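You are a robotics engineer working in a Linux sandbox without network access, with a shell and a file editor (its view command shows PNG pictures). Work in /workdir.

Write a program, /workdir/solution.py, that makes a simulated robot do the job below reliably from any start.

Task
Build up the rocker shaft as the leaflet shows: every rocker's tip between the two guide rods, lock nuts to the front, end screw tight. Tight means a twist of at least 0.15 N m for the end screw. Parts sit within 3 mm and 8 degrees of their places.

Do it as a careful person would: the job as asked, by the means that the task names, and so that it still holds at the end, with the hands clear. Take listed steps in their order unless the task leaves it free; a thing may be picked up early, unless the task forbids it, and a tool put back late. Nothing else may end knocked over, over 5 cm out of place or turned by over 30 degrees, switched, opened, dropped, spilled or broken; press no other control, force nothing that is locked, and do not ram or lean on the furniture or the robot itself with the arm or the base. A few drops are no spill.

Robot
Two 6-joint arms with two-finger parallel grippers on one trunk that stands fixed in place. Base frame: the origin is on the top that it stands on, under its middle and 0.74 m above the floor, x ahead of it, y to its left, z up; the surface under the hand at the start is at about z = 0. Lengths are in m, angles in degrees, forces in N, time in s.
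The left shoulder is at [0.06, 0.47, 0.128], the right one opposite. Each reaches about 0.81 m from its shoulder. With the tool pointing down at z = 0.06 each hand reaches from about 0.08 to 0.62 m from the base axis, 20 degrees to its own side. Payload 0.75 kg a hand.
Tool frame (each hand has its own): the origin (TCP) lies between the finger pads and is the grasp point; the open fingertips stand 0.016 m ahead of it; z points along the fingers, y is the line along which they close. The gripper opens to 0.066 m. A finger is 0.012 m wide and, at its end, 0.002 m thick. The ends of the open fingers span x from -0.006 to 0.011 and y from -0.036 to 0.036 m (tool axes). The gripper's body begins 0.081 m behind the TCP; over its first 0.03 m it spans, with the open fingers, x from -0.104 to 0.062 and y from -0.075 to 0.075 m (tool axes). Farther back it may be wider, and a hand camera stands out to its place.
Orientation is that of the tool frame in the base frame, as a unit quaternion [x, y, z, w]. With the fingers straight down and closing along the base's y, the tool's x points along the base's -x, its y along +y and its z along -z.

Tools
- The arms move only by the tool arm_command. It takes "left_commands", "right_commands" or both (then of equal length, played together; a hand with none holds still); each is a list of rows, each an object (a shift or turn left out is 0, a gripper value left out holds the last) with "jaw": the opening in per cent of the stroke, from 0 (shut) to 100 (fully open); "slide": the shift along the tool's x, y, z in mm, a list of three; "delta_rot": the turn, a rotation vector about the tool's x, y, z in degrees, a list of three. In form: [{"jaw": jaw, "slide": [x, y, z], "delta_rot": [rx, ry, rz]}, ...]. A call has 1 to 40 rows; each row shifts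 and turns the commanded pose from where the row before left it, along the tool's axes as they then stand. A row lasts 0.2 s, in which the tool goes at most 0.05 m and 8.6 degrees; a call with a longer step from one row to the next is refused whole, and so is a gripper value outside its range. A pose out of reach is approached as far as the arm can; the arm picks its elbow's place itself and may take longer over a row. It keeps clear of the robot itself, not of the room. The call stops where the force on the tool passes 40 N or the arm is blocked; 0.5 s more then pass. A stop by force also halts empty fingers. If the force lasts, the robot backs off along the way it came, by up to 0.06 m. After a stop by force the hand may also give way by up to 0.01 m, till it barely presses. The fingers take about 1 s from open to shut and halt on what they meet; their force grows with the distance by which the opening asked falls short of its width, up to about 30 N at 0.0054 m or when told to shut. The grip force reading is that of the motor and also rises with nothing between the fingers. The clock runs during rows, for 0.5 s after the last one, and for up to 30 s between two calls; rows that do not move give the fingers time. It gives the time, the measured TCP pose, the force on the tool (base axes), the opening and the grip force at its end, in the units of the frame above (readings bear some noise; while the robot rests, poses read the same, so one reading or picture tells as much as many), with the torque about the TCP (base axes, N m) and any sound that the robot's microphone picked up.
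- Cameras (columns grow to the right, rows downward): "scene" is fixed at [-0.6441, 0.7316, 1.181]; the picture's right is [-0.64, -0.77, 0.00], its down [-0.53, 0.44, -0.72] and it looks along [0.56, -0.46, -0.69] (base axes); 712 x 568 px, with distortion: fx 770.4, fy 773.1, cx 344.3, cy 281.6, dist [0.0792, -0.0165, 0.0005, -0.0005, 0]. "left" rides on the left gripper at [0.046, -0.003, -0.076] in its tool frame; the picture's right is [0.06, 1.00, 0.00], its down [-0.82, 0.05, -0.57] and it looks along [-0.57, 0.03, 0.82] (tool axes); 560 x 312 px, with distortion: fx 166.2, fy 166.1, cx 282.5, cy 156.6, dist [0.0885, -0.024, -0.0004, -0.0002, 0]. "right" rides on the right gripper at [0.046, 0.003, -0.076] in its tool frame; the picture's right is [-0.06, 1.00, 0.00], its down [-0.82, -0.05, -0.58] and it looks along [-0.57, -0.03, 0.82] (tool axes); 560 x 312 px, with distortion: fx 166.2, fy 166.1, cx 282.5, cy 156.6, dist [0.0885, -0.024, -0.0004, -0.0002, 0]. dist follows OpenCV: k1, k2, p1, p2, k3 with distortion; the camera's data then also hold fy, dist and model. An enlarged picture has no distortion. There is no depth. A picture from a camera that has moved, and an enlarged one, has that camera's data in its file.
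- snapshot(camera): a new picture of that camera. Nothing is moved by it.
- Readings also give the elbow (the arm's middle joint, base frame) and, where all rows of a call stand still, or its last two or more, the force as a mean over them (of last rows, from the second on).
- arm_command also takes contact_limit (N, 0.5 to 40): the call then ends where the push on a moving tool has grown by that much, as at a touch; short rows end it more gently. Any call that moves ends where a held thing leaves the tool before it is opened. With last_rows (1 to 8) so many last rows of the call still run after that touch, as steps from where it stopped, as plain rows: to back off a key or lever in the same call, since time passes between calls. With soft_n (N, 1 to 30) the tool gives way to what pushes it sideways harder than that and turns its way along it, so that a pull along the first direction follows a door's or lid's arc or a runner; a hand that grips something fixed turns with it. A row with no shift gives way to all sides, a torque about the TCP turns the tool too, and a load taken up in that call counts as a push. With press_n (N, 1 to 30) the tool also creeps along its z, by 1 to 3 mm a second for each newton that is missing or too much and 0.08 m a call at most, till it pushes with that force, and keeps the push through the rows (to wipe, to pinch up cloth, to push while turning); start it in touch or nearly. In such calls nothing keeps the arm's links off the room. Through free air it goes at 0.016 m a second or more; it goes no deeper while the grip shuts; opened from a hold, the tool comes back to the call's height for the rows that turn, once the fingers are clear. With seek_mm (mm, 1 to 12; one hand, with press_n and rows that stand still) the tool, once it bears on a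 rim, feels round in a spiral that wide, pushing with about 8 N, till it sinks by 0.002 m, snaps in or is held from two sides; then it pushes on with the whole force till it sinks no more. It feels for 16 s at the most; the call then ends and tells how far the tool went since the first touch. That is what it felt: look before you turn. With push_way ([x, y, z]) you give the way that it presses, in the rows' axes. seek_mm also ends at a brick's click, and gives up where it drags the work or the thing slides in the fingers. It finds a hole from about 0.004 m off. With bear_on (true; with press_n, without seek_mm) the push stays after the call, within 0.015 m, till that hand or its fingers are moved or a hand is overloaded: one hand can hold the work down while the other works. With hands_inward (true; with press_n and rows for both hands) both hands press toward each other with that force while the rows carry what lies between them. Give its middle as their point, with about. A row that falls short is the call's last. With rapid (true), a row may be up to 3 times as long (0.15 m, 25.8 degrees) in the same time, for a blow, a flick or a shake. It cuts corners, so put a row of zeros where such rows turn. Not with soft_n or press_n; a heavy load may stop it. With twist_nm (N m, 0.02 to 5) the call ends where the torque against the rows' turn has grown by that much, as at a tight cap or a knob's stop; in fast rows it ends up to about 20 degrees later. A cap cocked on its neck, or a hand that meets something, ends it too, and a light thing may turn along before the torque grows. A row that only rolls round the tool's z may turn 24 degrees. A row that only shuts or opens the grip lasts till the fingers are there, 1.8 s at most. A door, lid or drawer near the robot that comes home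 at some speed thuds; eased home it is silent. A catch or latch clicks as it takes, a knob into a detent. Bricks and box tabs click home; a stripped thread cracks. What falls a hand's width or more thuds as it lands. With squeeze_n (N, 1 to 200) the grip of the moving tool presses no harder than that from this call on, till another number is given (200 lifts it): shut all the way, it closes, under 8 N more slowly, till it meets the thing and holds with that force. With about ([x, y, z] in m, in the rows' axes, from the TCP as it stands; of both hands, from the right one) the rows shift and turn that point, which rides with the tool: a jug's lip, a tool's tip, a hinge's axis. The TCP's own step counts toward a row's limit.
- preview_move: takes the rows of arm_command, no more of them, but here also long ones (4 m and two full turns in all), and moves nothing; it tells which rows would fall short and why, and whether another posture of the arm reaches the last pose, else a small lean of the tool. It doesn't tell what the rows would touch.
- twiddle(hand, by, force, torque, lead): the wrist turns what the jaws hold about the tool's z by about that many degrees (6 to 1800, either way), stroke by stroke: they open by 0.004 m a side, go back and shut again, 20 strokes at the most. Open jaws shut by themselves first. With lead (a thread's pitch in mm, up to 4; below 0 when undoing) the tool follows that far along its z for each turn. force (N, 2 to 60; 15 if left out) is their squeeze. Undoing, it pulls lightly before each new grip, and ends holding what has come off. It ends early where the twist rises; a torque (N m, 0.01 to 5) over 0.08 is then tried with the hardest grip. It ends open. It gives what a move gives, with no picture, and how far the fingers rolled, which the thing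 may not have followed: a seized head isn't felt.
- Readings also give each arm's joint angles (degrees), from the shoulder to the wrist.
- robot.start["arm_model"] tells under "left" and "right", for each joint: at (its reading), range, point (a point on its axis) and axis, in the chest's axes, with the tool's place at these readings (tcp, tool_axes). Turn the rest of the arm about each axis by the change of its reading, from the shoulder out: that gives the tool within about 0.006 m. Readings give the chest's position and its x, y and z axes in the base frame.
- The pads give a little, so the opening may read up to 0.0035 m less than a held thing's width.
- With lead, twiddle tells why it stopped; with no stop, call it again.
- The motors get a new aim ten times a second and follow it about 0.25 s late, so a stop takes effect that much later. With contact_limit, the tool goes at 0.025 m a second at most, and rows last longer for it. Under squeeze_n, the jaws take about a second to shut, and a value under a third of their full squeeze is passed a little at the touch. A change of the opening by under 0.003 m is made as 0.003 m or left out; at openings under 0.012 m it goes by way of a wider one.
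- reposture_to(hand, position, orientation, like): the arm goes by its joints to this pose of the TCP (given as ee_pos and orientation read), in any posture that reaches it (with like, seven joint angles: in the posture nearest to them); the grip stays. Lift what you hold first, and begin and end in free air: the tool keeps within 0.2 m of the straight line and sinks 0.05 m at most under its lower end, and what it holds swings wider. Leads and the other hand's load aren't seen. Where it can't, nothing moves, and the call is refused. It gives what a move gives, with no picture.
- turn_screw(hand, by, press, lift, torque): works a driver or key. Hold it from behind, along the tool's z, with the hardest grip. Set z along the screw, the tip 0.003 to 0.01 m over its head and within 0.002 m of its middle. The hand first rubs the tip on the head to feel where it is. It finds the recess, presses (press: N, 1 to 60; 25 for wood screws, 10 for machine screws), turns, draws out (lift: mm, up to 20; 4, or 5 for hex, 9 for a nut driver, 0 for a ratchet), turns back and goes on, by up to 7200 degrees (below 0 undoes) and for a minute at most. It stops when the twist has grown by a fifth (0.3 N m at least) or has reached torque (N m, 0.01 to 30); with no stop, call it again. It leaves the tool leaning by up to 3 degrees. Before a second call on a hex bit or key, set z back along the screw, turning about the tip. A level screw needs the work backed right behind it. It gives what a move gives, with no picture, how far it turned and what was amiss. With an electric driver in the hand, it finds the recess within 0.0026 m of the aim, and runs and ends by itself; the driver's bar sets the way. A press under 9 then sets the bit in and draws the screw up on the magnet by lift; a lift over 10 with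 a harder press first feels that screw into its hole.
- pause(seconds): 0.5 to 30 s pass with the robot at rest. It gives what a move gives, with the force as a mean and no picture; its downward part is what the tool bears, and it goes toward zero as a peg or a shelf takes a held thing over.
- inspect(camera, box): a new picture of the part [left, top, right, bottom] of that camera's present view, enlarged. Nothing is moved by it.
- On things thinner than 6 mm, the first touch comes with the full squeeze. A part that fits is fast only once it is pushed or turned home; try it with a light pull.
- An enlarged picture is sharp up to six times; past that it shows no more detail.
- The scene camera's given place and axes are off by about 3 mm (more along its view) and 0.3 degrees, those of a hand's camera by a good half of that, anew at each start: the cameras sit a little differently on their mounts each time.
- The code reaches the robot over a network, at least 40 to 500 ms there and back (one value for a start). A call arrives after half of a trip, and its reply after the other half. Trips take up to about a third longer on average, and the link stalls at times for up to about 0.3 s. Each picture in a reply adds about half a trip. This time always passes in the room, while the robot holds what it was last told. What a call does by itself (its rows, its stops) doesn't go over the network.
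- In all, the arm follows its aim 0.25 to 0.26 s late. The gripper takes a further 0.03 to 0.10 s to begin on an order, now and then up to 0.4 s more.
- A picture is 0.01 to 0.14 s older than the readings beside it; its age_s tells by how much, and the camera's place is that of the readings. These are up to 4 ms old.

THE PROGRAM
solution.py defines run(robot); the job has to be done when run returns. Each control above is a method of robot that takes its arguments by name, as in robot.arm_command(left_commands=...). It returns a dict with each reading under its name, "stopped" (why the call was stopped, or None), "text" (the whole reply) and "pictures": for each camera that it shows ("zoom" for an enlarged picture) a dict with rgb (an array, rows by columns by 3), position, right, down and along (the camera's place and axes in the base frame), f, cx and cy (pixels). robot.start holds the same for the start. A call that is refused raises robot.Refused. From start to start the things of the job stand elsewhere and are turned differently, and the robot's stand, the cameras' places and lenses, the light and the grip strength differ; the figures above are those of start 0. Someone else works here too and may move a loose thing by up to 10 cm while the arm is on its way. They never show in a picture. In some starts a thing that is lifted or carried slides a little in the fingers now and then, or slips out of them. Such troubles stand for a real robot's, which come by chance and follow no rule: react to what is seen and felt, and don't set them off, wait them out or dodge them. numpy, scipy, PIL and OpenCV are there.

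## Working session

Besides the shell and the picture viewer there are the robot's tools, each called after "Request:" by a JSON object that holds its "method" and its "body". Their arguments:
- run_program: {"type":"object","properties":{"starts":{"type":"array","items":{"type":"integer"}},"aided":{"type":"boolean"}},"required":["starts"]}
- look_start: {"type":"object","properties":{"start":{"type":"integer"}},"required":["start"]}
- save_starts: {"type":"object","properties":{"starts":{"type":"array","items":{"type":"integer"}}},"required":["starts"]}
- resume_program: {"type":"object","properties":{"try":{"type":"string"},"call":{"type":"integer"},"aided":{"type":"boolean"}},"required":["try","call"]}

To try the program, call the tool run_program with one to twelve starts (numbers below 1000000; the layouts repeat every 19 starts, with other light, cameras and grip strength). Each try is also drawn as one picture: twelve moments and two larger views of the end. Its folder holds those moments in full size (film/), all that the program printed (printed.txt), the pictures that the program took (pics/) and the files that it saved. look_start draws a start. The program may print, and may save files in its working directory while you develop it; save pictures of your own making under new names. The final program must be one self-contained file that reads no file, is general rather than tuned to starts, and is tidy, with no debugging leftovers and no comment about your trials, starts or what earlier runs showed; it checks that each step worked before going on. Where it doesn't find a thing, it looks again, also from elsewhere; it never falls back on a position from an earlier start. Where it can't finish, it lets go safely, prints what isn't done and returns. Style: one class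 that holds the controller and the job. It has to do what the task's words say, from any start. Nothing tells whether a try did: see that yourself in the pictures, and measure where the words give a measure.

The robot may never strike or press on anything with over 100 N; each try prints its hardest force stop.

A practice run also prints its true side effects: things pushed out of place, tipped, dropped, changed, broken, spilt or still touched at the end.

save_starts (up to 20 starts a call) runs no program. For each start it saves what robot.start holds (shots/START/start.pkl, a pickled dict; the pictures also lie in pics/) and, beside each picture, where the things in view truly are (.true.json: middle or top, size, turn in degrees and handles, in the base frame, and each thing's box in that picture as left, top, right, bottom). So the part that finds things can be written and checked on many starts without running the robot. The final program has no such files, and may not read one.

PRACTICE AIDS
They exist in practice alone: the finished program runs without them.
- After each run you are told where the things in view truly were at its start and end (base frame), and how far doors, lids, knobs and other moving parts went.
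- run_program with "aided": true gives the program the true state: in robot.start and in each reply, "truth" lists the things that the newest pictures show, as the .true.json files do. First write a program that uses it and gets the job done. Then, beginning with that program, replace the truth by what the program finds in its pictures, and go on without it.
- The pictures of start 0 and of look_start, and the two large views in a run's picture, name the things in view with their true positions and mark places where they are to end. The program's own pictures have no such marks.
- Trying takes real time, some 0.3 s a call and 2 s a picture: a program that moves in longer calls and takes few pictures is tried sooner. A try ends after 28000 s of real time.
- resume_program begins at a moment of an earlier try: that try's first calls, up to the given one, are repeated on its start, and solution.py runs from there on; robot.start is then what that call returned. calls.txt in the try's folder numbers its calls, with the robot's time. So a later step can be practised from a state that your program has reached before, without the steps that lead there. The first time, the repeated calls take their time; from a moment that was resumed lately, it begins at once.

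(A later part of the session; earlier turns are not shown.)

```bash
cd /workdir; cat dev/src/c_find.py dev/src/d_move.py
```

```text
    # Finding things.

    def track(self, view, bodies=None):
        """Finds known bodies again and corrects the model; gives those found and those gone."""
        camera_twists = self.twists(self.camera, view.hand)
        matched, gone = [], []
        for body in self.loose(*ORDER, 'block') + [self.jig] if bodies is None else bodies:
            edges = self.edges(view, body)
            if edges.share < (0.6 if bodies is None and not body.mounted else 0.02) or len(edges.points) < 15:
                continue
            if body.hand:
                self.allow_slip(body)
            motion = self.body_twists(body) - camera_twists
            shift = motion[:3] + np.cross(motion[3:].T, edges.points.mean(0)).T
            sigma = np.sqrt(np.linalg.eigvalsh(shift @ self.covariance @ shift.T)[-1])
            angles = (0,) if body.kind in ROUND + ('jig', 'key') else (0, -4, 4, -8, 8)
            score, pixels = self.match(view, edges, min(1.5 + 3 * sigma, 20) / edges.pixel, angles)
            if not body.mounted and score < 0.8:
                shifted = self.match(view, edges, min(8 + 3 * sigma, 20) / edges.pixel, angles)
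                if shifted[0] > max(score + 0.1, PLAIN_MATCH):
                    score, pixels = shifted
                    self.doubt(body, IN_HAND if body.hand else ON_TABLE)
            if score < PLAIN_MATCH:
                gone.append(body)
            else:
                matched.append((body, edges, pixels))
        found = [body for body, _, _ in matched]
        if found:
            self.fit(view, found, matched)
        return found, gone

    def round_spots(self, view):
        """Pixels with a rim or a ring of a part's size round them, on the table."""
        corners = self.on_level(view, view.size * [[0, 0], [1, 0], [0, 1], [1, 1]], 14)[:, :2]
        low, high = np.maximum(corners.min(0), TABLE[0]), np.minimum(corners.max(0), TABLE[1])
        if (high - low < 40).any():
            return []
        x, y = np.meshgrid(np.arange(low[0], high[0]), np.arange(low[1], high[1]))
        pixels = self.project(view, np.dstack([x, y, np.full(x.shape, 14.)]))
        field = edge_field(sample(view.smooth, pixels), 1)
        cells = np.dstack([x, y]) - low
        score = np.max([np.mean([edge_strength(field, cells + radius * normal, normal)
                                 for normal in circle(1, corners=16)], 0) for radius in (9.7, 13.5)], 0)
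        score *= ((pixels > 8) & (pixels < view.size - 8)).all(2)
        peaks = (score == cv2.dilate(score, np.ones((21, 21)))) & (score > 0.5)
        eye = self.camera(view.hand)[0]
        peaks &= np.hypot(x - eye[0], y - eye[1]) < 1.3 * eye[2]
        return pixels[peaks][np.argsort(-score[peaks])[:20]]

    def kinds_by_colour(self, view, pixel):
        """What the part round this pixel can be, by the colour of its top."""
        def ring(radius):
            return sample(view.rgb, self.project(view, level(circle(radius), 0) + self.on_level(view, pixel, 14)))

        table = np.median(np.r_[ring(32), ring(42)], 0)
        light, red, yellow = colour_of(np.median(ring(11.8), 0), table)
        if red > 0.3 and red > yellow + 0.15:
            return ['exhaust']
        if yellow > 0.33:
            return ['intake'] if np.mean(colour_of(ring(24), table)[2] > 0.3) > 0.06 else ['collar']
        if light < -0.3:
            return ['sleeve']
        return ['pedestal', 'cap'] if red + yellow > 0.07 else []

    def best_pose(self, view, kind, pixel):
        """The best match for a part of this kind with the middle of its top near the pixel."""
        best = Record(score=0.)
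        place = self.on_level(view, pixel, SHAPES[kind].height) * [1, 1, 0]
        for yaw in (0,) if kind in ROUND else range(0, 360, 12):
            body = self.new_body(kind, place, yaw)
            edges = self.edges(view, body, spacing=max(4, view.focal / np.linalg.norm(place - self.camera(view.hand)[0]) * 3))
            if edges.share > 0.65:
                score, pixels = self.match(view, edges, 6 / edges.pixel, (0,) if kind in ROUND else (-4, 0, 4))
                if score > best.score:
                    best = Record(score=score, body=body, edges=edges, pixels=pixels)
        return best

    def detect(self, view):
        """Takes the parts that are new in this picture into the model.

        A part that was first seen half hidden may have been mistaken, so a full view overrules that.
        """
        for pixel in self.round_spots(view):
            spot, kinds = self.on_level(view, pixel, 14), self.kinds_by_colour(view, pixel)
            known = next((part for part in self.loose() if np.linalg.norm((part.p - spot)[:2]) < 12), None)
            if known and known.kind in kinds and self.agreement(view, known) > 0.85:
                continue
            everything, best = self.bodies, Record(score=0.)
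            self.forget(known)
            if self.visible(view, spot[None] + 8 * UP)[0] and self.distance(spot[None], self.bodies)[0] > 7:
                best = max([best] + [self.best_pose(view, kind, pixel) for kind in kinds], key=lambda option: option.score)
            if best.score > SURE_MATCH and (not known or self.overrules(view, best, known)):
                self.keep(best.body)
                self.fit(view, [best.body], [(best.body, best.edges, best.pixels)])
            else:
                self.bodies = everything

    def overrules(self, view, option, known):
        if option.edges.share < 0.92:
            return False
        if option.body.kind not in self.kinds_like(known):
            return True
        edges = self.edges(view, known)
        return option.score > self.match(view, edges, 3 / edges.pixel, (-2, 0, 2))[0] + 0.08

    @staticmethod
    def kinds_like(part):
        return ('pedestal', 'cap') if part.kind in ('pedestal', 'cap') else (part.kind,)

    def update(self, view):
        """Brings the model up to date with a picture of the table."""
        for body in self.track(view)[1]:
            if not body.mounted:
                self.lose(body)
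        if not self.the('block'):
            self.detect_block(view)
        self.detect(view)

    def lose(self, body):
        """Drops a body that is not where it was from the model, with whatever stood in it."""
        self.lost_at = self.pose(body)[0] * [1, 1, 0]
        for gone in [body] + (self.loose('screw', 'key') if body.kind == 'block' else []):
            self.forget(gone)

    def wood_in(self, view):
        """The middle of a wooden top in the picture, or None."""
        light, red, yellow = colour_of(view.rgb, np.median(view.rgb, (0, 1)))
        wood = (light > -0.1) & (red > 0.12) & (red < 0.55) & (yellow > 0.22) & (yellow < 0.7)
        width = int(45 * view.focal / (self.camera(view.hand)[0][2] - 36))
        broad = cv2.blur(wood.astype(np.float32), (width, width), borderType=cv2.BORDER_CONSTANT) > 0.72
        return self.on_level(view, np.argwhere(broad).mean(0)[::-1], 36) if broad.any() else None

    def detect_block(self, view):
        """Takes the block into the model, and with it the screw and the key unless they are in use."""
        middle = self.wood_in(view)
        if middle is None or (middle[:2] < TABLE[0]).any() or (middle[:2] > TABLE[1]).any():
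            return
        view = self.look_at(view.hand, middle, 120)
        best = Record(score=0.)
        for yaw in range(0, 180, 6):
            block = self.new_body('block', middle * [1, 1, 0] - turn(2, yaw) @ SCREW_IN_BLOCK * [0.5, 0.5, 0], yaw)
            edges = self.edges(view, block, spacing=8)
            score, pixels = self.match(view, edges, 35 / edges.pixel, (-2, 0, 2))
            if edges.share > 0.6 and score > best.score:
                best = Record(score=score, body=block, edges=edges, pixels=pixels)
        if best.score < PLAIN_MATCH:
            return
        block = best.body
        self.keep(block)
        self.fit(view, [block], [(block, best.edges, best.pixels)])
        green = np.argwhere(colour_of(view.rgb, np.median(view.rgb, (0, 1)))[1] < -0.3)[:, ::-1]
        if not self.the('key') and len(green) < 50:
            self.forget(block)
            return
        if self.the('key'):
            turned_round = block.R[:, 1] @ self.key_home[:, 1] < 0
        else:
            turned_round = (self.on_level(view, np.median(green, 0), 85) - block.p) @ block.R[:, 1] < -35
        if turned_round:
            block.p, block.R = block.p + block.R @ SCREW_IN_BLOCK * [1, 1, 0], block.R @ turn(2, 180)
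            self.doubt(block, ON_TABLE)
        self.key_home = block.R
        for kind, place in (('screw', SCREW_IN_BLOCK), ('key', KEY_IN_BLOCK)):
            if not self.the(kind):
                self.keep(self.new_body(kind, block.p + block.R @ place, yaw_of(block.R)), 6)

    def find_shaft_top(self, view):
        """A stand-in for the jig with its shaft's top where the picture has it, or None."""
        eye, _ = self.camera(view.hand)
        pixel = (eye[2] - SHAFT_TOP) / view.focal
        normals = np.r_[circle(1), circle(1, corners=16)]
        rings = Record(pixels=view.size / 2 + np.r_[circle(9), circle(4, corners=16)] / pixel, normals=normals, pixel=pixel)
        score, pixels = self.match(view, rings, view.size[0] / 2, scales=np.geomspace(0.8, 1.3, 9))
        scale = pixels.std(0).mean() / rings.pixels.std(0).mean()
        top = eye + (self.on_level(view, pixels.mean(0), SHAFT_TOP) - eye) / scale
        return self.new_body('jig', top - SHAFT_TOP * UP) if score > SURE_MATCH else None

    def fit_jig(self, view, stand_in):
        """Matches the jig's head and its foot apart, since the camera's tilt is not known yet."""
        def match(jig, heights, radius):
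            edges = self.edges(view, stand_in, heights=heights)
            return jig, edges, self.match(view, edges, radius / edges.pixel, range(-6, 7, 3), (0.96, 1, 1.04))[1]

        yaws = [yaw_of(self.jig.R)] if self.jig else [a + b for a in (0, 15, -15, 30, -30, 45) for b in (0, 180, 90, 270)]
        for yaw in yaws:
            memory, stand_in.R = self.remember(), turn(2, yaw)
            jig = self.jig or self.new_body('jig', stand_in.p * [1, 1, 0], yaw)
            if jig is not self.jig:
                self.keep(jig, 30)
            self.fit(view, [jig], [match(jig, (215, 300), 2), match(jig, (-1, 15), 50)], reach=6)
            if self.agreement(view, jig) > 0.75:
                self.jig, jig.mounted = jig, True
                return True
            self.go_back_to(memory)
        return False

    def find_jig(self, hand):
        """Looks straight down on the shaft, which also gives the arm its first calibration."""
        spots = [(x, y, 0) for y in (15, -60, 90) for x in (220, 160, 285)]
        for spot in ([self.jig.p] * 2 if self.jig else []) + spots:
            for radius in (240, 135):
                q = self.pose_above(hand, np.array(spot, float) + 420 * UP)
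                if q is None:
                    break
                self.travel(hand, q)
                view = self.look_at(hand, np.array(spot, float), radius)
                stand_in = self.find_shaft_top(view)
                if stand_in is None:
                    break
                spot = stand_in.p
            else:
                if self.fit_jig(view, stand_in):
                    return
        raise self.Failed('the jig was not found')

    def pose_above(self, hand, eye):
        """Joint readings with the camera at the eye, looking down between the fingers."""
        for swing, lean in sorted(product(range(0, 50, 5), (33, 28, 38)), key=lambda way: way[0] + abs(way[1] - 33)):
            R = leaning(-SIDE[hand] * (90 + swing), lean)
            q = self.reach(hand, eye - R @ self.arms[hand].mount[0], R, 1)
            if q is not None:
                return q
        return None

    def find_leaflet(self):
        """Finds the leaflet's stand, which the arms have to keep clear of, in the scene camera's picture."""
        picture = self.robot.start['pictures']['scene']
        eye, axes = self.read_camera(picture)
        rgb = picture['rgb'].astype(np.float32)
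        rim, side = along_segments(np.stack([LEAFLET, np.roll(LEAFLET, -1, 0)], 1), np.ones(4), 0.1)
        onward = rim + (np.roll(LEAFLET, -1, 0) - LEAFLET)[side] / 100

        def pixels(points):
            local = (points - eye) @ axes
            flat = local[..., :2] / np.maximum(local[..., 2:], 1)
            flat *= 1 + picture['dist'][0] * np.sum(flat ** 2, -1, keepdims=True)
            return flat * picture['f'] + [picture['cx'], picture['cy']]

        def best_of(spots, yaw, field, gap):
            """An edge all round counts if it has paper inside, and more with the table before its foot."""
            R = turn(2, yaw)
            at, ahead, inside, before = (pixels(spots[:, None] + points @ R.T) for points in (
                rim, onward, rim + (LEAFLET.mean(0) - rim) * gap / 160, rim[side == 0] - [0, gap, 0]))
            normals = (ahead - at)[..., ::-1] * [-1, 1]
            edge = edge_strength(field, at, normals / np.linalg.norm(normals, axis=2, keepdims=True)) * sample(paper, inside)
            scores = edge.mean(1) + 0.5 * (edge[:, side == 0] * sample(table, before)).mean(1)
            scores *= (eye - spots) @ R @ np.cross(LEAFLET[1] - LEAFLET[0], LEAFLET[2] - LEAFLET[1]) > 0
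            return Record(score=scores.max(), p=spots[scores.argmax()], yaw=yaw)

        places = np.array(list(product(range(-400, 700, 20), range(-600, 601, 20), [0.])))
        background = np.median(sample(rgb, pixels(places[np.abs(places - [200, 0, 0]).max(1) < 250])), 0)
        light, red, yellow = colour_of(cv2.GaussianBlur(rgb, (0, 0), 1), background)
        paper, table = (np.pad(mask[1:-1, 1:-1], 1).astype(np.float32)
                        for mask in ((red + yellow > 0.12) & (light > -0.5), red + yellow < 0.12))
        coarse, fine = (edge_field(np.sqrt(rgb + 8), blur) for blur in (4, 1))
        guesses = sorted((best_of(places, yaw, coarse, 20) for yaw in range(0, 360, 6)), key=lambda guess: -guess.score)
        around = np.array(list(product(range(-36, 37, 3), range(-36, 37, 3), [0.])))
        best = max((best_of(guess.p + around, guess.yaw + more, fine, 8) for guess in guesses[:12] for more in range(-3, 4)),
                   key=lambda guess: guess.score)
        if best.score > 0.5:
            self.bodies.append(self.new_body('leaflet', best.p, best.yaw))

    def missing(self):
        """The kinds of things that the job still needs and the model doesn't have."""
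        wanted, known = ORDER + ['block', 'screw', 'key'], [body.kind for body in self.bodies]
        return [kind for kind in dict.fromkeys(wanted) if known.count(kind) < wanted.count(kind)]

    def look_over(self, hand, q):
        if q is not None:
            self.travel(hand, q, None if self.held(hand) else STROKE)
            for box in TILES:
                self.update(self.photograph(hand, box))

    def survey(self, x):
        """Both hands look the table over from high up, each from its own side."""
        for hand in SIDE:
            self.take_turn(hand)
            for y in (80, 220, 360):
                self.look_over(hand, self.reach(hand, np.array([x, SIDE[hand] * y, 330.]), leaning(-SIDE[hand] * 90, 22)))

    def search(self, what, found):
        """Looks round where a thing was lost, and then everywhere, till found() gives something."""
        spot, self.lost_at = self.lost_at, None
        for aside in () if spot is None else (70, -50):
            hand = 'left' if spot[1] > 0 else 'right'
            if self.missing():
                self.take_turn(hand)
                self.look_over(hand, self.pose_above(hand, spot + [0, SIDE[hand] * aside, 400]))
        for x in (*SURVEY_LINES, None):
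            result = found()
            if result:
                return result
            if x:
                self.survey(x)
        raise self.Failed(f'{what} was not found')
    # Keeping clear.

    def distance(self, points, bodies):
        """A lower bound on each point's distance from these bodies."""
        nearest = np.full(len(points), 100.)
        for body in bodies:
            p, R = self.pose(body)
            local = (points - p) @ R
            for solid in body.form.solids:
                boxed = np.linalg.norm(np.maximum(np.maximum(solid.low - local, local - solid.high), 0), axis=1)
                close = boxed < nearest
                if close.any():
                    planar = (local[close] @ solid.planes[:, :3].T + solid.planes[:, 3]).max(1)
                    nearest[close] = np.minimum(nearest[close], np.where(boxed[close] > 0, np.maximum(planar, boxed[close]), planar))
        return nearest

    def clearance(self, hand, q, opening, ignore=(), beside=False):
        """How much more room than they need the hand, its load and the forearm have at this posture.

        beside: the other hand stays where it is now.
        """
        p, R = self.tool(hand, q)
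        finger = FINGER_POINTS + [0, opening / 2, 0]
        loads = [wire(solid, 12) @ body.R.T + body.p for body in self.bodies
                 if body.hand == hand and all(body is not other for other in ignore) for solid in body.form.solids]
        local = np.concatenate([finger, finger * [1, -1, 1], PALM_POINTS, *loads])
        needs = np.interp(local[:, 2], [-81, 0], [7, 2])
        wrist, (read_p, read_R, elbow) = p - R[:, 2] * WRIST_TO_TCP, forward(hand, q)
        links = np.r_[np.linspace(p - R[:, 2] * 130, wrist, 4), np.linspace(wrist, elbow, 10)]
        x, y, z = (read_p + local @ read_R.T - SHOULDER * [1, SIDE[hand], 0]).T
        guarded = np.maximum(np.hypot(x, y) - GUARD_RADIUS, z - GUARD_TOP)
        points, needs = np.r_[p + local @ R.T, links], np.r_[needs, np.full(len(links), 50.)]
        others = [body for body in self.bodies if body.hand != hand and all(body is not other for other in ignore)]
        room = self.distance(points, others + self.limbs(OTHER[hand]) * beside)
        return min((np.minimum(room, points[:, 2]) - needs).min(), guarded.min())

    def steps_between(self, hand, start, goal, shift, angle):
        middle = (start + goal) / 2
        poses = [forward(hand, q) for q in (start, (start + middle) / 2, middle, (middle + goal) / 2, goal)]
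        return int(np.ceil(4 * max(max(np.linalg.norm(b[0] - a[0]) / shift, np.linalg.norm(to_rotvec(b[1] @ a[1].T)) / angle, 0.01)
                                   for a, b in zip(poses, poses[1:]))))

    def route(self, hand, goal, opening):
        """Postures to pass through on a clear way to the goal."""
        start = self.joints(hand)
        ends = [(self.tool(hand, q)[0], self.clearance(hand, q, opening, beside=True) - 1) for q in (start, goal)]
        verdicts = {}

        def clear(a, b, margin):
            key = a.tobytes(), b.tobytes(), margin
            if key not in verdicts:
                postures = np.linspace(a, b, self.steps_between(hand, a, b, 18, 7) + 1)
                verdicts[key] = all(self.clearance(hand, q, opening, beside=True) > min(
                    margin, *(room + 0.15 * np.linalg.norm(self.tool(hand, q)[0] - p) for p, room in ends))
                    for q in postures[np.argsort(np.arange(len(postures)) % 4, kind='stable')])
            return verdicts[key]

        def raised(q):
            p, R = self.tool(hand, q)
            options = [self.reach(hand, p + rise * UP + shift, R) for rise in (40, 100, 180, 260)
                       for shift in (0, -60 * R[:, 2], np.array([0, 50 * SIDE[hand], 0]))]
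            return [q] + [option for option in options if option is not None]

        def length(way):
            return np.linalg.norm(np.diff(way, axis=0) * [8, 7, 6, 2, 3, 0.7], axis=1).sum()

        random = np.random.default_rng(0)
        high = np.clip((start + goal) / 2 * [1, 0, 0, 1, 0.5, 1] + [0, -10, 80, 0, 45, 0]
                       + random.normal(size=(12, 6)) * [12, 12, 15, 10, 15, 10], JOINT_MIN, JOINT_MAX)
        ways = [[start, a, *via, b, goal] for a, b in product(raised(start), raised(goal)) for via in [[]] + [[q] for q in high]]
        for margin, way in product((14, 7, 2, 0), sorted(ways, key=length)):
            if all(clear(a, b, margin) for a, b in zip(way, way[1:])):
                return [b for a, b in zip(way, way[1:]) if b is not a]
        raise self.Failed('no clear way for the arm')

    # Moving.

    def rows_for(self, hand, commands):
        """Rows count in steps of 0.1 mm and 0.01 degrees, so each makes up for the rounding before it."""
        (p, R), rows = self.arms[hand].aimed, []
        for q in commands:
            goal, axes, _ = forward(hand, q)
            slide, spin = ((goal - p) @ R).round(1), to_rotvec(R.T @ axes).round(2)
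            rows.append({'slide': slide.tolist(), 'delta_rot': spin.tolist()})
            p, R = p + R @ slide, R @ from_rotvec(spin)
        self.arms[hand].aimed = p, R
        return rows

    def lead(self, hand, q, direction):
        """How far its command is ahead of each joint that moves in that direction."""
        arm, load = self.arms[hand], gravity_load(hand, q)
        return SAG * load + arm.lag + direction * (PLAY + PLAY_BY_LOAD * np.abs(load) + arm.play)

    def anchor(self, hand):
        """Rows go on from the last command, so a command that isn't known is set anew."""
        q = self.joints(hand)
        self.arms[hand].command = q + self.lead(hand, q, 0)
        self.arms[hand].aimed = p, R = forward(hand, self.arms[hand].command)[:2]
        self.reply = self.robot.reposture_to(hand=hand, position=(p / 1000).tolist(), like=np.insert(q, 2, 0).tolist(),
                                             orientation=Rotation.from_matrix(R).as_quat().tolist())

    def send(self, hand, commands):
        """Plays joint commands, one a row; tells whether they ran to their end."""
        arm = self.arms[hand]
        for first in range(0, len(commands), 40):
            batch = commands[first:first + 40]
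            self.reply = self.robot.arm_command(**{hand + '_commands': self.rows_for(hand, batch)})
            arm.command = batch[-1]
            if self.reply['stopped'] or 'out of reach' in self.reply['text']:
                arm.command = None
                return False
        return True

    def glide(self, hand, way, speed=30., learn=True):
        """Moves through these postures at up to speed mm a row, allowing for friction and sag.

        A joint only follows once its command leads it by its dead band, so each leg begins by
        taking that up. Where the joints then come to rest corrects the model of both.
        """
        arm = self.arms[hand]
        if arm.command is None:
            self.anchor(hand)
        q, commands = self.joints(hand), [arm.command]
        for goal in way:
            direction = np.sign(goal - q) * (np.abs(goal - q) > 0.08)
            first, last = (np.where(direction, end + self.lead(hand, end, direction), commands[-1]) for end in (q, goal))
            count = self.steps_between(hand, q, goal, speed, 6)
            shares = np.arange(1, count + 1) / count
            if count > 3:
                shares = np.r_[0.4 / count, shares[:-1], 1 - 0.4 / count, 1]
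            commands += [np.minimum(first + (last - first) * share, JOINT_MAX + 0.5) for share in shares]
            q = goal
        done = self.send(hand, commands[1:] + commands[-1:])
        if done and learn:
            short = np.clip(q - self.joints(hand), -0.6, 0.6)
            arm.lag += 0.3 * np.abs(direction) * short
            arm.play += 0.15 * direction * short
        return done

    def travel(self, hand, goal, opening=None):
        if opening is not None and abs(opening - self.arms[hand].jaw) > 1:
            self.set_jaws(hand, opening)
        if goal is None:
            raise self.Failed('a place is out of reach')
        if not self.glide(hand, self.route(hand, goal, self.opening(hand))):
            raise self.Failed('the arm was stopped on its way')

    def pose_error(self, hand, aim, q=None):
        """From the tool's pose to the aim: the shift of the aim's point of the tool and the turn, weighted."""
        p, R = self.tool(hand, q)
        return np.r_[aim.p + aim.R @ aim.point - p - R @ aim.point, to_rotvec(aim.R @ R.T)] * aim.weights

    def misfit(self, hand, aim):
        return np.linalg.norm(self.pose_error(hand, aim))

    def nudge(self, hand, aim, learn=True):
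        """One short move toward an aim. Each joint that moves adds scatter, so only those that pay do."""
        q = self.joints(hand)
        error = self.pose_error(hand, aim, q)
        rates = np.array([error - self.pose_error(hand, aim, q + step) for step in 0.5 * np.eye(6)]).T / 0.5
        options = []
        for chosen in (list(c) for count in range(1, 7) for c in combinations(range(6), count)):
            step = np.zeros(6)
            step[chosen] = np.linalg.lstsq(rates[:, chosen], error, rcond=1e-3)[0]
            step = np.clip(q + step, JOINT_MIN - 0.2, JOINT_MAX + 0.2) - q
            scatter = np.sum((rates * STEP_SCATTER)[:, chosen] ** 2) + 0.01 * step @ step
            options.append((np.sum((error - rates @ step) ** 2) + 0.5 * scatter, step))
        if not self.glide(hand, [q + min(options, key=lambda option: option[0])[1]], 4, learn):
            raise self.Failed('the arm was stopped')

    def settle(self, hand, aim, tolerance, tries=6, learn=True):
        """Brings the tool to an aim close by."""
        for _ in range(tries):
            if self.misfit(hand, aim) < tolerance:
                break
            self.nudge(hand, aim, learn)

    def slide(self, hand, aim, speed=10., learn=True):
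        """Moves the tool to an aim along a straight line."""
        start = self.tool(hand)[0]
        count = int(np.linalg.norm(aim.p - start) / 45) + 1
        way = [self.reach(hand, start + (aim.p - start) * (k + 1) / count, aim.R, -0.8) for k in range(count)]
        if any(q is None for q in way):
            raise self.Failed('a place is out of reach')
        if not self.glide(hand, way, speed, learn):
            raise self.Failed('the arm was stopped')

    def shift(self, hand, by, speed=10.):
        p, R = self.tool(hand)
        self.slide(hand, aim_at(p + by, R), speed)

    def roll(self, hand, angle):
        """Turns the last joint alone, which leaves the tool's axis where it is."""
        arm = self.arms[hand]
        if arm.command is None:
            self.anchor(hand)
        goal = arm.command - [0, 0, 0, 0, 0, SIDE[hand] * angle]
        return self.send(hand, [*np.linspace(arm.command, goal, int(abs(angle) / 22) + 2)[1:], goal])

    def set_jaws(self, hand, opening, **options):
        self.arms[hand].jaw = opening = float(np.clip(opening, 0, STROKE))
        self.reply = self.robot.arm_command(**{hand + '_commands': [{'jaw': 100 * opening / STROKE}]}, **options)

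    def park(self, hand):
        self.travel(hand, self.reach(hand, np.array([220., SIDE[hand] * 360, 340]), leaning(-SIDE[hand] * 90, 22)))

    def take_turn(self, hand):
        """Gets the other arm out of this one's way."""
        other = OTHER[hand]
        p = self.tool(other)[0]
        if p[1] * SIDE[other] < 320 or p[2] < 300:
            self.park(other)
```

```bash
cd /workdir; cat dev/src/e_hand.py
```

```text
    # Planning.

    @staticmethod
    def grips(part, leans):
        """The tool's poses in the part's frame; away is the way out of a grip."""
        options = []
        for (point, heading, width, cost, *side_lean), lean in product(GRIPS[part.kind], leans):
            R, slant = leaning(heading, lean, *side_lean), np.sin(np.radians(lean))
            point = np.r_[point[:2], max(point[2], 2.4 + 3.7 * abs(slant))]
            options.append(Record(p=point - R @ (FINGERTIP - [3 * slant, 0, 0]), R=R, point=point, width=width,
                                  away=-R[:, 2] if part.kind == 'key' else UP,
                                  cost=cost + (abs(lean) - 30) ** 2 / 100 + 2 * (lean < 0)))
        return options

    @staticmethod
    def hooks(part, tip, depth, leans):
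        """Grips of no width that put a tip, given in tool axes, so deep into a part's bore."""
        return [Record(p=(part.form.height - depth) * UP - leaning(heading, lean) @ tip, R=leaning(heading, lean),
                       width=0, away=UP, cost=(lean / 25) ** 2 + 2 * (lean < 0))
                for heading, lean in product(range(0, 360, 10), leans)]

    def grip_on(self, part):
        """The grip on a held part as it truly is."""
        return Record(p=-part.p @ part.R, R=part.R.T, width=self.opening(part.hand),
                      away=-part.R[2] if part.kind == 'key' else UP)

    def posture(self, hand, grip, p, R, spare=1.5):
        """Joint readings for this grip on a part in the given pose, or None."""
        return self.reach(hand, p + R @ grip.p, R @ grip.R, spare)

    @staticmethod
    def strain(q):
        """A cost that grows as the wrist twists, the arm stretches and joints near their limits."""
        margins = np.minimum(q - JOINT_MIN, JOINT_MAX - q)
        return (q[3] / 45) ** 2 + (q[5] / 120) ** 2 + 3 * np.sum(np.maximum(1 - margins / [5, 10, 35, 10, 20, 15], 0) ** 2)

    def access(self, hand, grip, part, p, R, slack=0.):
        """The widest opening with which the hand can come to a part in this pose and lift it, or None.

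        With it comes a cost that grows as the hand's room gets scarce.
        """
        shifts = [R @ grip.away * way for way in (0, 20, HOVER)] + [(20 if part.mounted else HOVER) * UP]
        postures = [self.posture(hand, grip, p + shift, R, 1.2 - slack) for shift in shifts]
        if any(q is None for q in postures):
            return None
        for gap, cost in ((20, 0), (13, 1), (8, 5)) if grip.width else [(0, 0)]:
            opening = min(grip.width + gap, STROKE)
            if self.clearance(hand, postures[0], opening, [part]) > -slack:
                room = min(self.clearance(hand, q, opening, [part]) for q in postures[1:3])
                if room > -slack:
                    return Record(opening=opening, cost=cost + 0.6 * max(10 - room, 0))
        return None

    def plans(self, part, grips, place=None, hands=SIDE):
        """The ways in which a hand can take a part, where it is or at that place, the best first."""
        p, R = (place or part).p, (place or part).R
        plans, ready = [], []
        for hand, grip in product(hands, grips):
            q = self.posture(hand, grip, p, R, 1.2)
            if q is not None:
                failed = sum(max(1 - np.linalg.norm(q - tried) / 40, 0) for tried in part.spurned)
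                plans.append(Record(part=part, hand=hand, grip=grip, q=q,
                                    cost=grip.cost + self.strain(q) + 2 * (SIDE[hand] * p[1] < 0) + 8 * failed))
        for plan in sorted(plans, key=cost_of):
            while ready and ready[0].cost <= plan.cost:
                yield ready.pop(0)
            access = self.access(plan.hand, plan.grip, part, p, R)
            if access:
                plan.opening, plan.cost = access.opening, plan.cost + access.cost
                ready = sorted(ready + [plan], key=cost_of)
        yield from ready

    def on_shaft(self, z):
        return self.jig.p + z * UP

    def next_height(self):
        if ORDER[len(self.stack)] == 'cap':
            return CAP_SEAT
        return SEAT + sum(part.form.height for part in self.stack)

    def lift_aim(self, lift, z, back=0.):
        """The lifting hand's aim with its fingertips' upper corners at that height."""
        R = self.jig.R @ leaning(lift.skew - 90 * lift.side, np.interp(z, (SEAT, LIFT_TOP), lift.leans))
        corner = self.on_shaft(z) + self.jig.R[:, 1] * lift.under - R[:, 2] * [1, 1, 0] * back / np.hypot(*R[:2, 2])
        return aim_at(corner - R @ TIP_CORNER, R, TIP_CORNER, CENTRED)

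    def plan_lift(self, hand, kind):
        """How this hand can carry a part down the shaft on its fingertips, or None.

        From the free side the fingers fork round the shaft or reach under a rocker's tail.
        From between the rods they can only reach under a rocker's tip.
        """
        side = SIDE[hand] * np.sign(self.jig.R[1, 1])
        if kind not in ROCKERS and side < 0:
            return None
        under, opening = (0, 21) if kind not in ROCKERS else (20, 4) if side > 0 else (-31, 4)
        lifts = []
        for gap, skew, leans in product((18, 45), (0, 8, -8), product((44, 50, 56), (50, 56, 62))):
            lift = Record(hand=hand, side=side, under=under, opening=opening, skew=skew, leans=leans,
                          bottom=min(self.next_height() + gap, LIFT_TOP))
            places = [(LIFT_TOP, LIFT_BACK), *product(np.linspace(LIFT_TOP, lift.bottom, 7), [0]), (lift.bottom, LIFT_BACK)]
            postures = [self.reach_aim(hand, self.lift_aim(lift, *place), 1.5) for place in places]
            if all(q is not None for q in postures) and np.abs(np.diff(postures, axis=0)).max() < 35:
                lifts.append((gap / 3 + abs(skew) / 4 + max(map(self.strain, postures)), lift, postures))
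        return next((lift for _, lift, postures in sorted(lifts, key=lambda option: option[0])
                     if all(self.clearance(hand, q, opening + 3 * (not under)) > -0.5 for q in postures[::-1])), None)

    def can_thread(self, hand):
        """A part that would fall far down the shaft needs the other hand to carry it down."""
        return self.next_height() > THREADED - SHORT_FALL or self.lifts[OTHER[hand]] is not None

    def seat_on_shaft(self, hand, grip, part):
        """The turn, and the lowest height, at which this grip can bring a part onto the shaft."""
        if not self.can_thread(hand) or not 12 < np.degrees(np.arcsin(grip.R[2, 0])) < 46:
            return None
        if part.kind in ROUND:
            turns = [turn(2, -SIDE[hand] * (90 + swing) - yaw_of(grip.R)) for swing in (0, 15, -15, 30, 45, 60)]
        else:
            turns = [self.jig.R @ turn(2, -90)]
        for R in turns:
            if self.posture(hand, grip, self.on_shaft(SHAFT_TOP + HOVER), R) is not None:
                for z in np.maximum(THREADED + np.array([0, 5, 10]), self.next_height()):
                    q = self.posture(hand, grip, self.on_shaft(z), R)
                    if q is not None and self.clearance(hand, q, grip.width + 8, [part, *self.stack[-1:]]) > 0:
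                        return Record(R=R, z=z)
        return None

    def direct_plan(self, part, place=None):
        """A plan that takes a part straight onto the shaft, from where it is or from that place, or None."""
        return next((plan for plan in self.plans(part, self.grips(part, THREADING_LEANS), place)
                     if self.seat_on_shaft(plan.hand, plan.grip, part)), None)

    def free_places(self, hand, grip, part):
        """Places where this grip can put a part down, those handy for threading first."""
        spots = np.array(list(product(range(120, 480, 25), range(-350, 351, 25), [8.])))
        room = self.distance(spots, [body for body in self.bodies if body is not part])
        handy = self.jig.p * [0, 1, 0] + [290, SIDE[hand] * (170 if self.can_thread(hand) else -130), 0]
        places = []
        for p, yaw in product(spots[room > part.form.solids[0].size + 22] * [1, 1, 0], range(-180, 180, 30)):
            R = self.jig.R @ turn(2, yaw - 90)
            q = self.posture(hand, grip, p, R, 4)
            if q is not None:
                awkward = (part.kind not in ROUND) * (yaw / 60) ** 2
                places.append(Record(p=p, R=R, cost=self.strain(q) + np.linalg.norm(p - handy) / 60 + awkward))
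        for place in sorted(places, key=cost_of)[:80]:
            access = self.access(hand, grip, part, place.p, place.R)
            if access and access.cost < 2:
                place.opening = access.opening
                yield place

    def staging_place(self, hand, grip, part):
        """A free place where this grip can put a part down so that a better one can take it up."""
        for place in self.free_places(hand, grip, part):
            plan = self.direct_plan(part, place)
            if plan and plan.cost < 8:
                return place
        return None

    def choose(self, parts):
        """The best plan to take any of these parts, or None."""
        best = min(filter(None, map(self.direct_plan, parts)), key=cost_of, default=None)
        if best and best.cost < DETOUR:
            return best
        plans = [plan for part in parts for plan in islice(self.plans(part, self.grips(part, ALL_LEANS)), 4)]
        for plan in sorted(plans, key=cost_of):
            if best and best.cost < plan.cost + DETOUR:
                break
            if any(self.free_places(plan.hand, plan.grip, plan.part)):
                return plan
        return best

    def raking_plan(self, part, hooks, hands=SIDE):
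        """A plan to draw a part toward the middle of a hand's reach by one of these hooks, or None."""
        others = [body for body in self.bodies if body is not part and body.hand is None]
        ways = [length * turn(2, angle)[:, 0] for length in (40, 70, 100, 130) for angle in range(0, 360, 15)]
        for plan in islice(self.plans(part, hooks, hands=hands), 6):
            toward = np.array([260, SIDE[plan.hand] * 170, 0]) - part.p
            for plan.way in sorted(ways, key=lambda way: np.linalg.norm(toward - way)):
                spots = part.p + np.linspace(0, plan.way, 6)[1:]
                room = self.distance(np.r_[[part.p], spots] + 8 * UP, others)
                if (np.linalg.norm(toward - plan.way) < np.linalg.norm(toward) - 20
                        and room.min() >= min(part.form.solids[0].size + 8, room[0] - 1)
                        and all(self.access(plan.hand, plan.grip, part, p, part.R) for p in spots)):
                    return plan
        return None

    def can_rake(self, part):
        return self.raking_plan(part, self.hooks(part, FINGERTIP, 4, ALL_LEANS))

    # Handling.

    @staticmethod
    def aim_for(part, p, R, point=np.zeros(3), weights=SQUARELY):
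        """The aim that gives the held part this pose; point is the part's point that matters."""
        return aim_at(p - R @ part.R.T @ part.p, R @ part.R.T, part.p + part.R @ point, weights)

    def reach_aim(self, hand, aim, spare=0.):
        return self.reach(hand, aim.p, aim.R, spare)

    def sees(self, view, body, landmarks=()):
        return any(found is body for found in self.track(view, [body, *landmarks])[0])

    def close_up(self, hand, part):
        p, R = self.pose(part)
        return self.look_at(hand, p + R[:, 2] * part.form.height / 2, 30 + part.form.height / 3)

    def see_held(self, part, landmarks=()):
        """Measures how a part sits in the fingers."""
        if not self.sees(self.close_up(part.hand, part), part, landmarks):
            raise self.Failed(f'the {part.kind} is not where the hand took it')

    def approach(self, plan):
        """Brings a hand to its grip, after looking whether the part is still there and the hand still has room."""
        hand, grip, part = plan.hand, plan.grip, plan.part
        support = [] if part.kind in ORDER else self.stack[-2:] if part.mounted else [self.the('block')]

        def aim(way):
            return aim_at(part.p + part.R @ (grip.p + way * grip.away), part.R @ grip.R)

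        def look():
            if not (self.knows(part) and self.sees(self.close_up(hand, part), part, support)):
                if not part.mounted:
                    self.lose(support[0] if support else part)
                raise self.Failed(f'the {part.kind} is no longer where it was')

        part.spurned.append(plan.q)
        self.take_turn(hand)
        self.travel(hand, self.reach_aim(hand, aim(HOVER)), plan.opening)
        if not part.mounted:
            self.update(self.look_at(hand, part.p, 75))
        look()
        access = self.access(hand, grip, part, part.p, part.R, 1.2)
        if not access or access.opening < plan.opening or self.misfit(hand, aim(HOVER)) > 20:
            part.spurned.pop()
            raise self.Failed(f'the {part.kind} needs another grip')
        self.slide(hand, aim(14))
        look()
        self.settle(hand, aim(14), 1.5)
        self.slide(hand, aim(0.5), 6)
        self.settle(hand, aim(0), 1.5, 5 if grip.width else 2, False)

    def pick(self, plan):
        hand, grip, part = plan.hand, plan.grip, plan.part
        self.approach(plan)
        self.set_jaws(hand, 0, squeeze_n=200)
        if not 0.6 * grip.width < self.opening(hand) < grip.width + 5:
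            self.set_jaws(hand, plan.opening)
            self.shift(hand, part.R @ grip.away * HOVER)
            raise self.Failed(f'the fingers did not catch the {part.kind}')
        if part.kind in ROCKERS:                            # the jaws swing it round till its flanks lie against them
            skew = wrap(2 * yaw_of(grip.R)) / 2
            part.R = part.R @ turn(2, skew - np.clip(skew, -FLANK, FLANK))
        p, R = self.tool(hand)
        rise, part.mounted = 20 if part.mounted else HOVER, False
        part.came_from, part.spurned = Record(p=part.p, R=part.R, opening=plan.opening), []
        part.hand, part.p, part.R = hand, (part.p - p) @ R, R.T @ part.R
        part.p[1] -= (part.p + part.R @ grip.point)[1]
        self.doubt(part, IN_HAND)
        self.shift(hand, rise * UP, 10 if part.kind in ORDER else 5)
        self.see_held(part)

    def rake(self, part):
        """Draws a part that no grip reaches well nearer by its bore, with the shut fingertips or else with the key."""
        def with_key(hand, grip):
            return self.raking_plan(part, self.hooks(part, -grip.p @ grip.R, 10, range(-60, -81, -5)), [hand])

        plan = self.can_rake(part)
        if not plan:
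            key = self.needed('key')
            grips = [grip for grip in self.grips(key, (-45,)) if abs(grip.R[2, 1]) < 0.1]
            fetch = next((plan for plan in self.plans(key, grips) if with_key(plan.hand, plan.grip)), None)
            if fetch:
                self.pick(fetch)
                plan = with_key(key.hand, self.grip_on(key))
        if not plan:
            self.lose(part)
            raise self.Failed(f'the {part.kind} is out of reach')
        self.approach(plan)
        self.shift(plan.hand, plan.way, 4)
        self.shift(plan.hand, HOVER * UP)
        part.p = part.p + plan.way
        self.lose(part)

    def let_go(self, part, opening):
        hand = part.hand
        part.p, part.R = self.pose(part)
        part.hand = None
        self.set_jaws(hand, opening)

    def put_down(self, part):
        """Stands a held part on the table, where a good grip can take it up again if there is such a place."""
        hand, grip = part.hand, self.grip_on(part)
        place = self.staging_place(hand, grip, part) or next(self.free_places(hand, grip, part), part.came_from)

        def aim(height):
            return self.aim_for(part, place.p + height * UP, place.R)

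        self.travel(hand, self.reach_aim(hand, aim(HOVER)))
        self.track(self.close_up(hand, part), [part])
        self.slide(hand, aim(8))
        self.settle(hand, aim(6), 2)
        self.slide(hand, aim(-1.5), 4, False)
        self.let_go(part, place.opening)
        part.p, part.R = part.p * [1, 1, 0], turn(2, yaw_of(part.R))
        self.doubt(part, [3, 3] + ON_TABLE[2:])
        self.shift(hand, HOVER * UP)
        self.update(self.look_at(hand, part.p, 60))

    def align(self, part, R, height, tolerance):
        """Brings the held part to that height over the shaft, going by what the hand's camera shows."""
        for _ in range(4):
            self.see_held(part, [self.jig])
            aim = self.aim_for(part, self.on_shaft(SHAFT_TOP + height), R, weights=CENTRED)
            if self.misfit(part.hand, aim) < tolerance:
                return
            self.settle(part.hand, aim, 0.8 * tolerance, 3)

    def thread(self, part, seat):
        """Slides the held part onto the shaft as far as the hand can go."""
        hand = part.hand

        def aim(z):
            return self.aim_for(part, self.on_shaft(z), seat.R)

        def height():
            return self.pose(part)[0][2]

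        self.travel(hand, self.reach_aim(hand, aim(SHAFT_TOP + 22)))
        self.align(part, seat.R, 22, 4)
        self.slide(hand, aim(SHAFT_TOP + 6))
        self.align(part, seat.R, 6, 0.9)
        for _ in range(3):
            if height() > SHAFT_TOP - 2.5:
                self.nudge(hand, aim(SHAFT_TOP - 6), False)
        if height() > SHAFT_TOP - 2.5:
            raise self.Failed(f'the {part.kind} did not go onto the shaft')
        self.set_jaws(hand, 0, squeeze_n=LIGHT_GRIP)
        for _ in range(7):
            if height() > seat.z + 2.5:
                self.nudge(hand, aim(max(height() - 9, seat.z)), False)
        if height() > seat.z + 5:
            raise self.Failed(f'the {part.kind} stuck on the shaft')

    def reach_under(self, lift):
        """Brings the lifting hand's fingertips in under the part that the other hand holds."""
        hand = lift.hand
        self.travel(hand, self.reach_aim(hand, self.lift_aim(lift, LIFT_TOP, LIFT_BACK)), lift.opening)
        for back, tolerance in ((14, 1.2), (0, 1.5)):
            self.sight_jig(lift, LIFT_TOP + 15)
            self.slide(hand, self.lift_aim(lift, LIFT_TOP, back), 6)
            self.settle(hand, self.lift_aim(lift, LIFT_TOP, back), tolerance, 3)

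    def sight_jig(self, lift, z):
        self.track(self.look_at(lift.hand, self.on_shaft(z), 50), [self.jig])

    def carry_down(self, lift):
        """Lowers the lifting hand along the shaft and draws it out from under its load."""
        hand = lift.hand
        stops = np.linspace(LIFT_TOP, lift.bottom, int((LIFT_TOP - lift.bottom) / 55) + 2)
        for high, low in zip(stops, stops[1:]):
            if high < LIFT_TOP:
                self.sight_jig(lift, high)
            way = [self.reach_aim(hand, self.lift_aim(lift, z), -0.8) for z in np.linspace(high, low, 7)[1:]]
            if any(q is None for q in way) or not self.glide(hand, way, 12, False):
                break
        self.slide(hand, self.lift_aim(lift, self.tool(hand)[0][2] + (self.tool(hand)[1] @ TIP_CORNER)[2], LIFT_BACK), 6)

    def fetch(self, kind):
        """Gets a part of this kind into a hand; gives it and its seat on the shaft."""
        for _ in range(8):
            part = next(filter(None, map(self.held, SIDE)), None)
            if part is None:
                parts = self.search(f'the next {kind}', lambda: self.loose(kind))
                plan = self.choose(parts)
                if plan and (plan.cost < AWKWARD or not self.can_rake(plan.part)):
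                    self.pick(plan)
                else:
                    self.rake(plan.part if plan else max(parts, key=lambda part: part.p[0]))
            elif part.kind == 'key':
                self.put_key_back()
            else:
                seat = self.seat_on_shaft(part.hand, self.grip_on(part), part)
                if seat:
                    return part, seat
                self.put_down(part)
        raise self.Failed(f'no grip on the {kind} reaches the shaft')

    def mount(self, kind):
        """Puts the next part onto the shaft."""
        self.lifts = {hand: self.plan_lift(hand, kind) for hand in SIDE}
        part, seat = self.fetch(kind)
        hand = part.hand
        lift = self.next_height() <= THREADED - SHORT_FALL and self.lifts[OTHER[hand]]
        self.thread(part, seat)
        if lift:
            self.reach_under(lift)
        self.let_go(part, self.opening(hand) + 9)
        part.mounted, part.p, part.R = True, self.on_shaft(self.next_height()), seat.R
        self.stack.append(part)
        self.shift(hand, (SHAFT_TOP + 45 - self.tool(hand)[0][2]) * UP)
        if lift:
            self.carry_down(lift)
        self.witness = lift.hand if lift else hand

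    def check_seat(self):
        """Looks whether the last part has slid down to its seat, from elsewhere if need be."""
        part, hand = self.stack[-1], self.witness
        seat, R = part.p[2], part.R
        for heading in (None, 0, 25, -25):
            if heading is not None:
                hand = OTHER[hand]
                axes = leaning(heading - SIDE[hand] * 90, 50)
                self.take_turn(hand)
                self.travel(hand, self.reach(hand, self.on_shaft(seat + 35) - axes @ (FINGERTIP + 75 * UP), axes), STROKE)
            part.p, part.R = self.on_shaft(seat), R
            self.doubt(part, [0.2, 0.2, 2, 0.2, 0.2, 3])
            view = self.look_at(hand, part.p + part.form.height * UP, 50)
            seated = self.sees(view, part, [self.jig]) and abs(part.p[2] - seat) < 3
            part.p = self.on_shaft(seat)
            if seated:
                part.state = self.jig.state
                return
        raise self.Failed(f'the {part.kind} is not on its seat')
```

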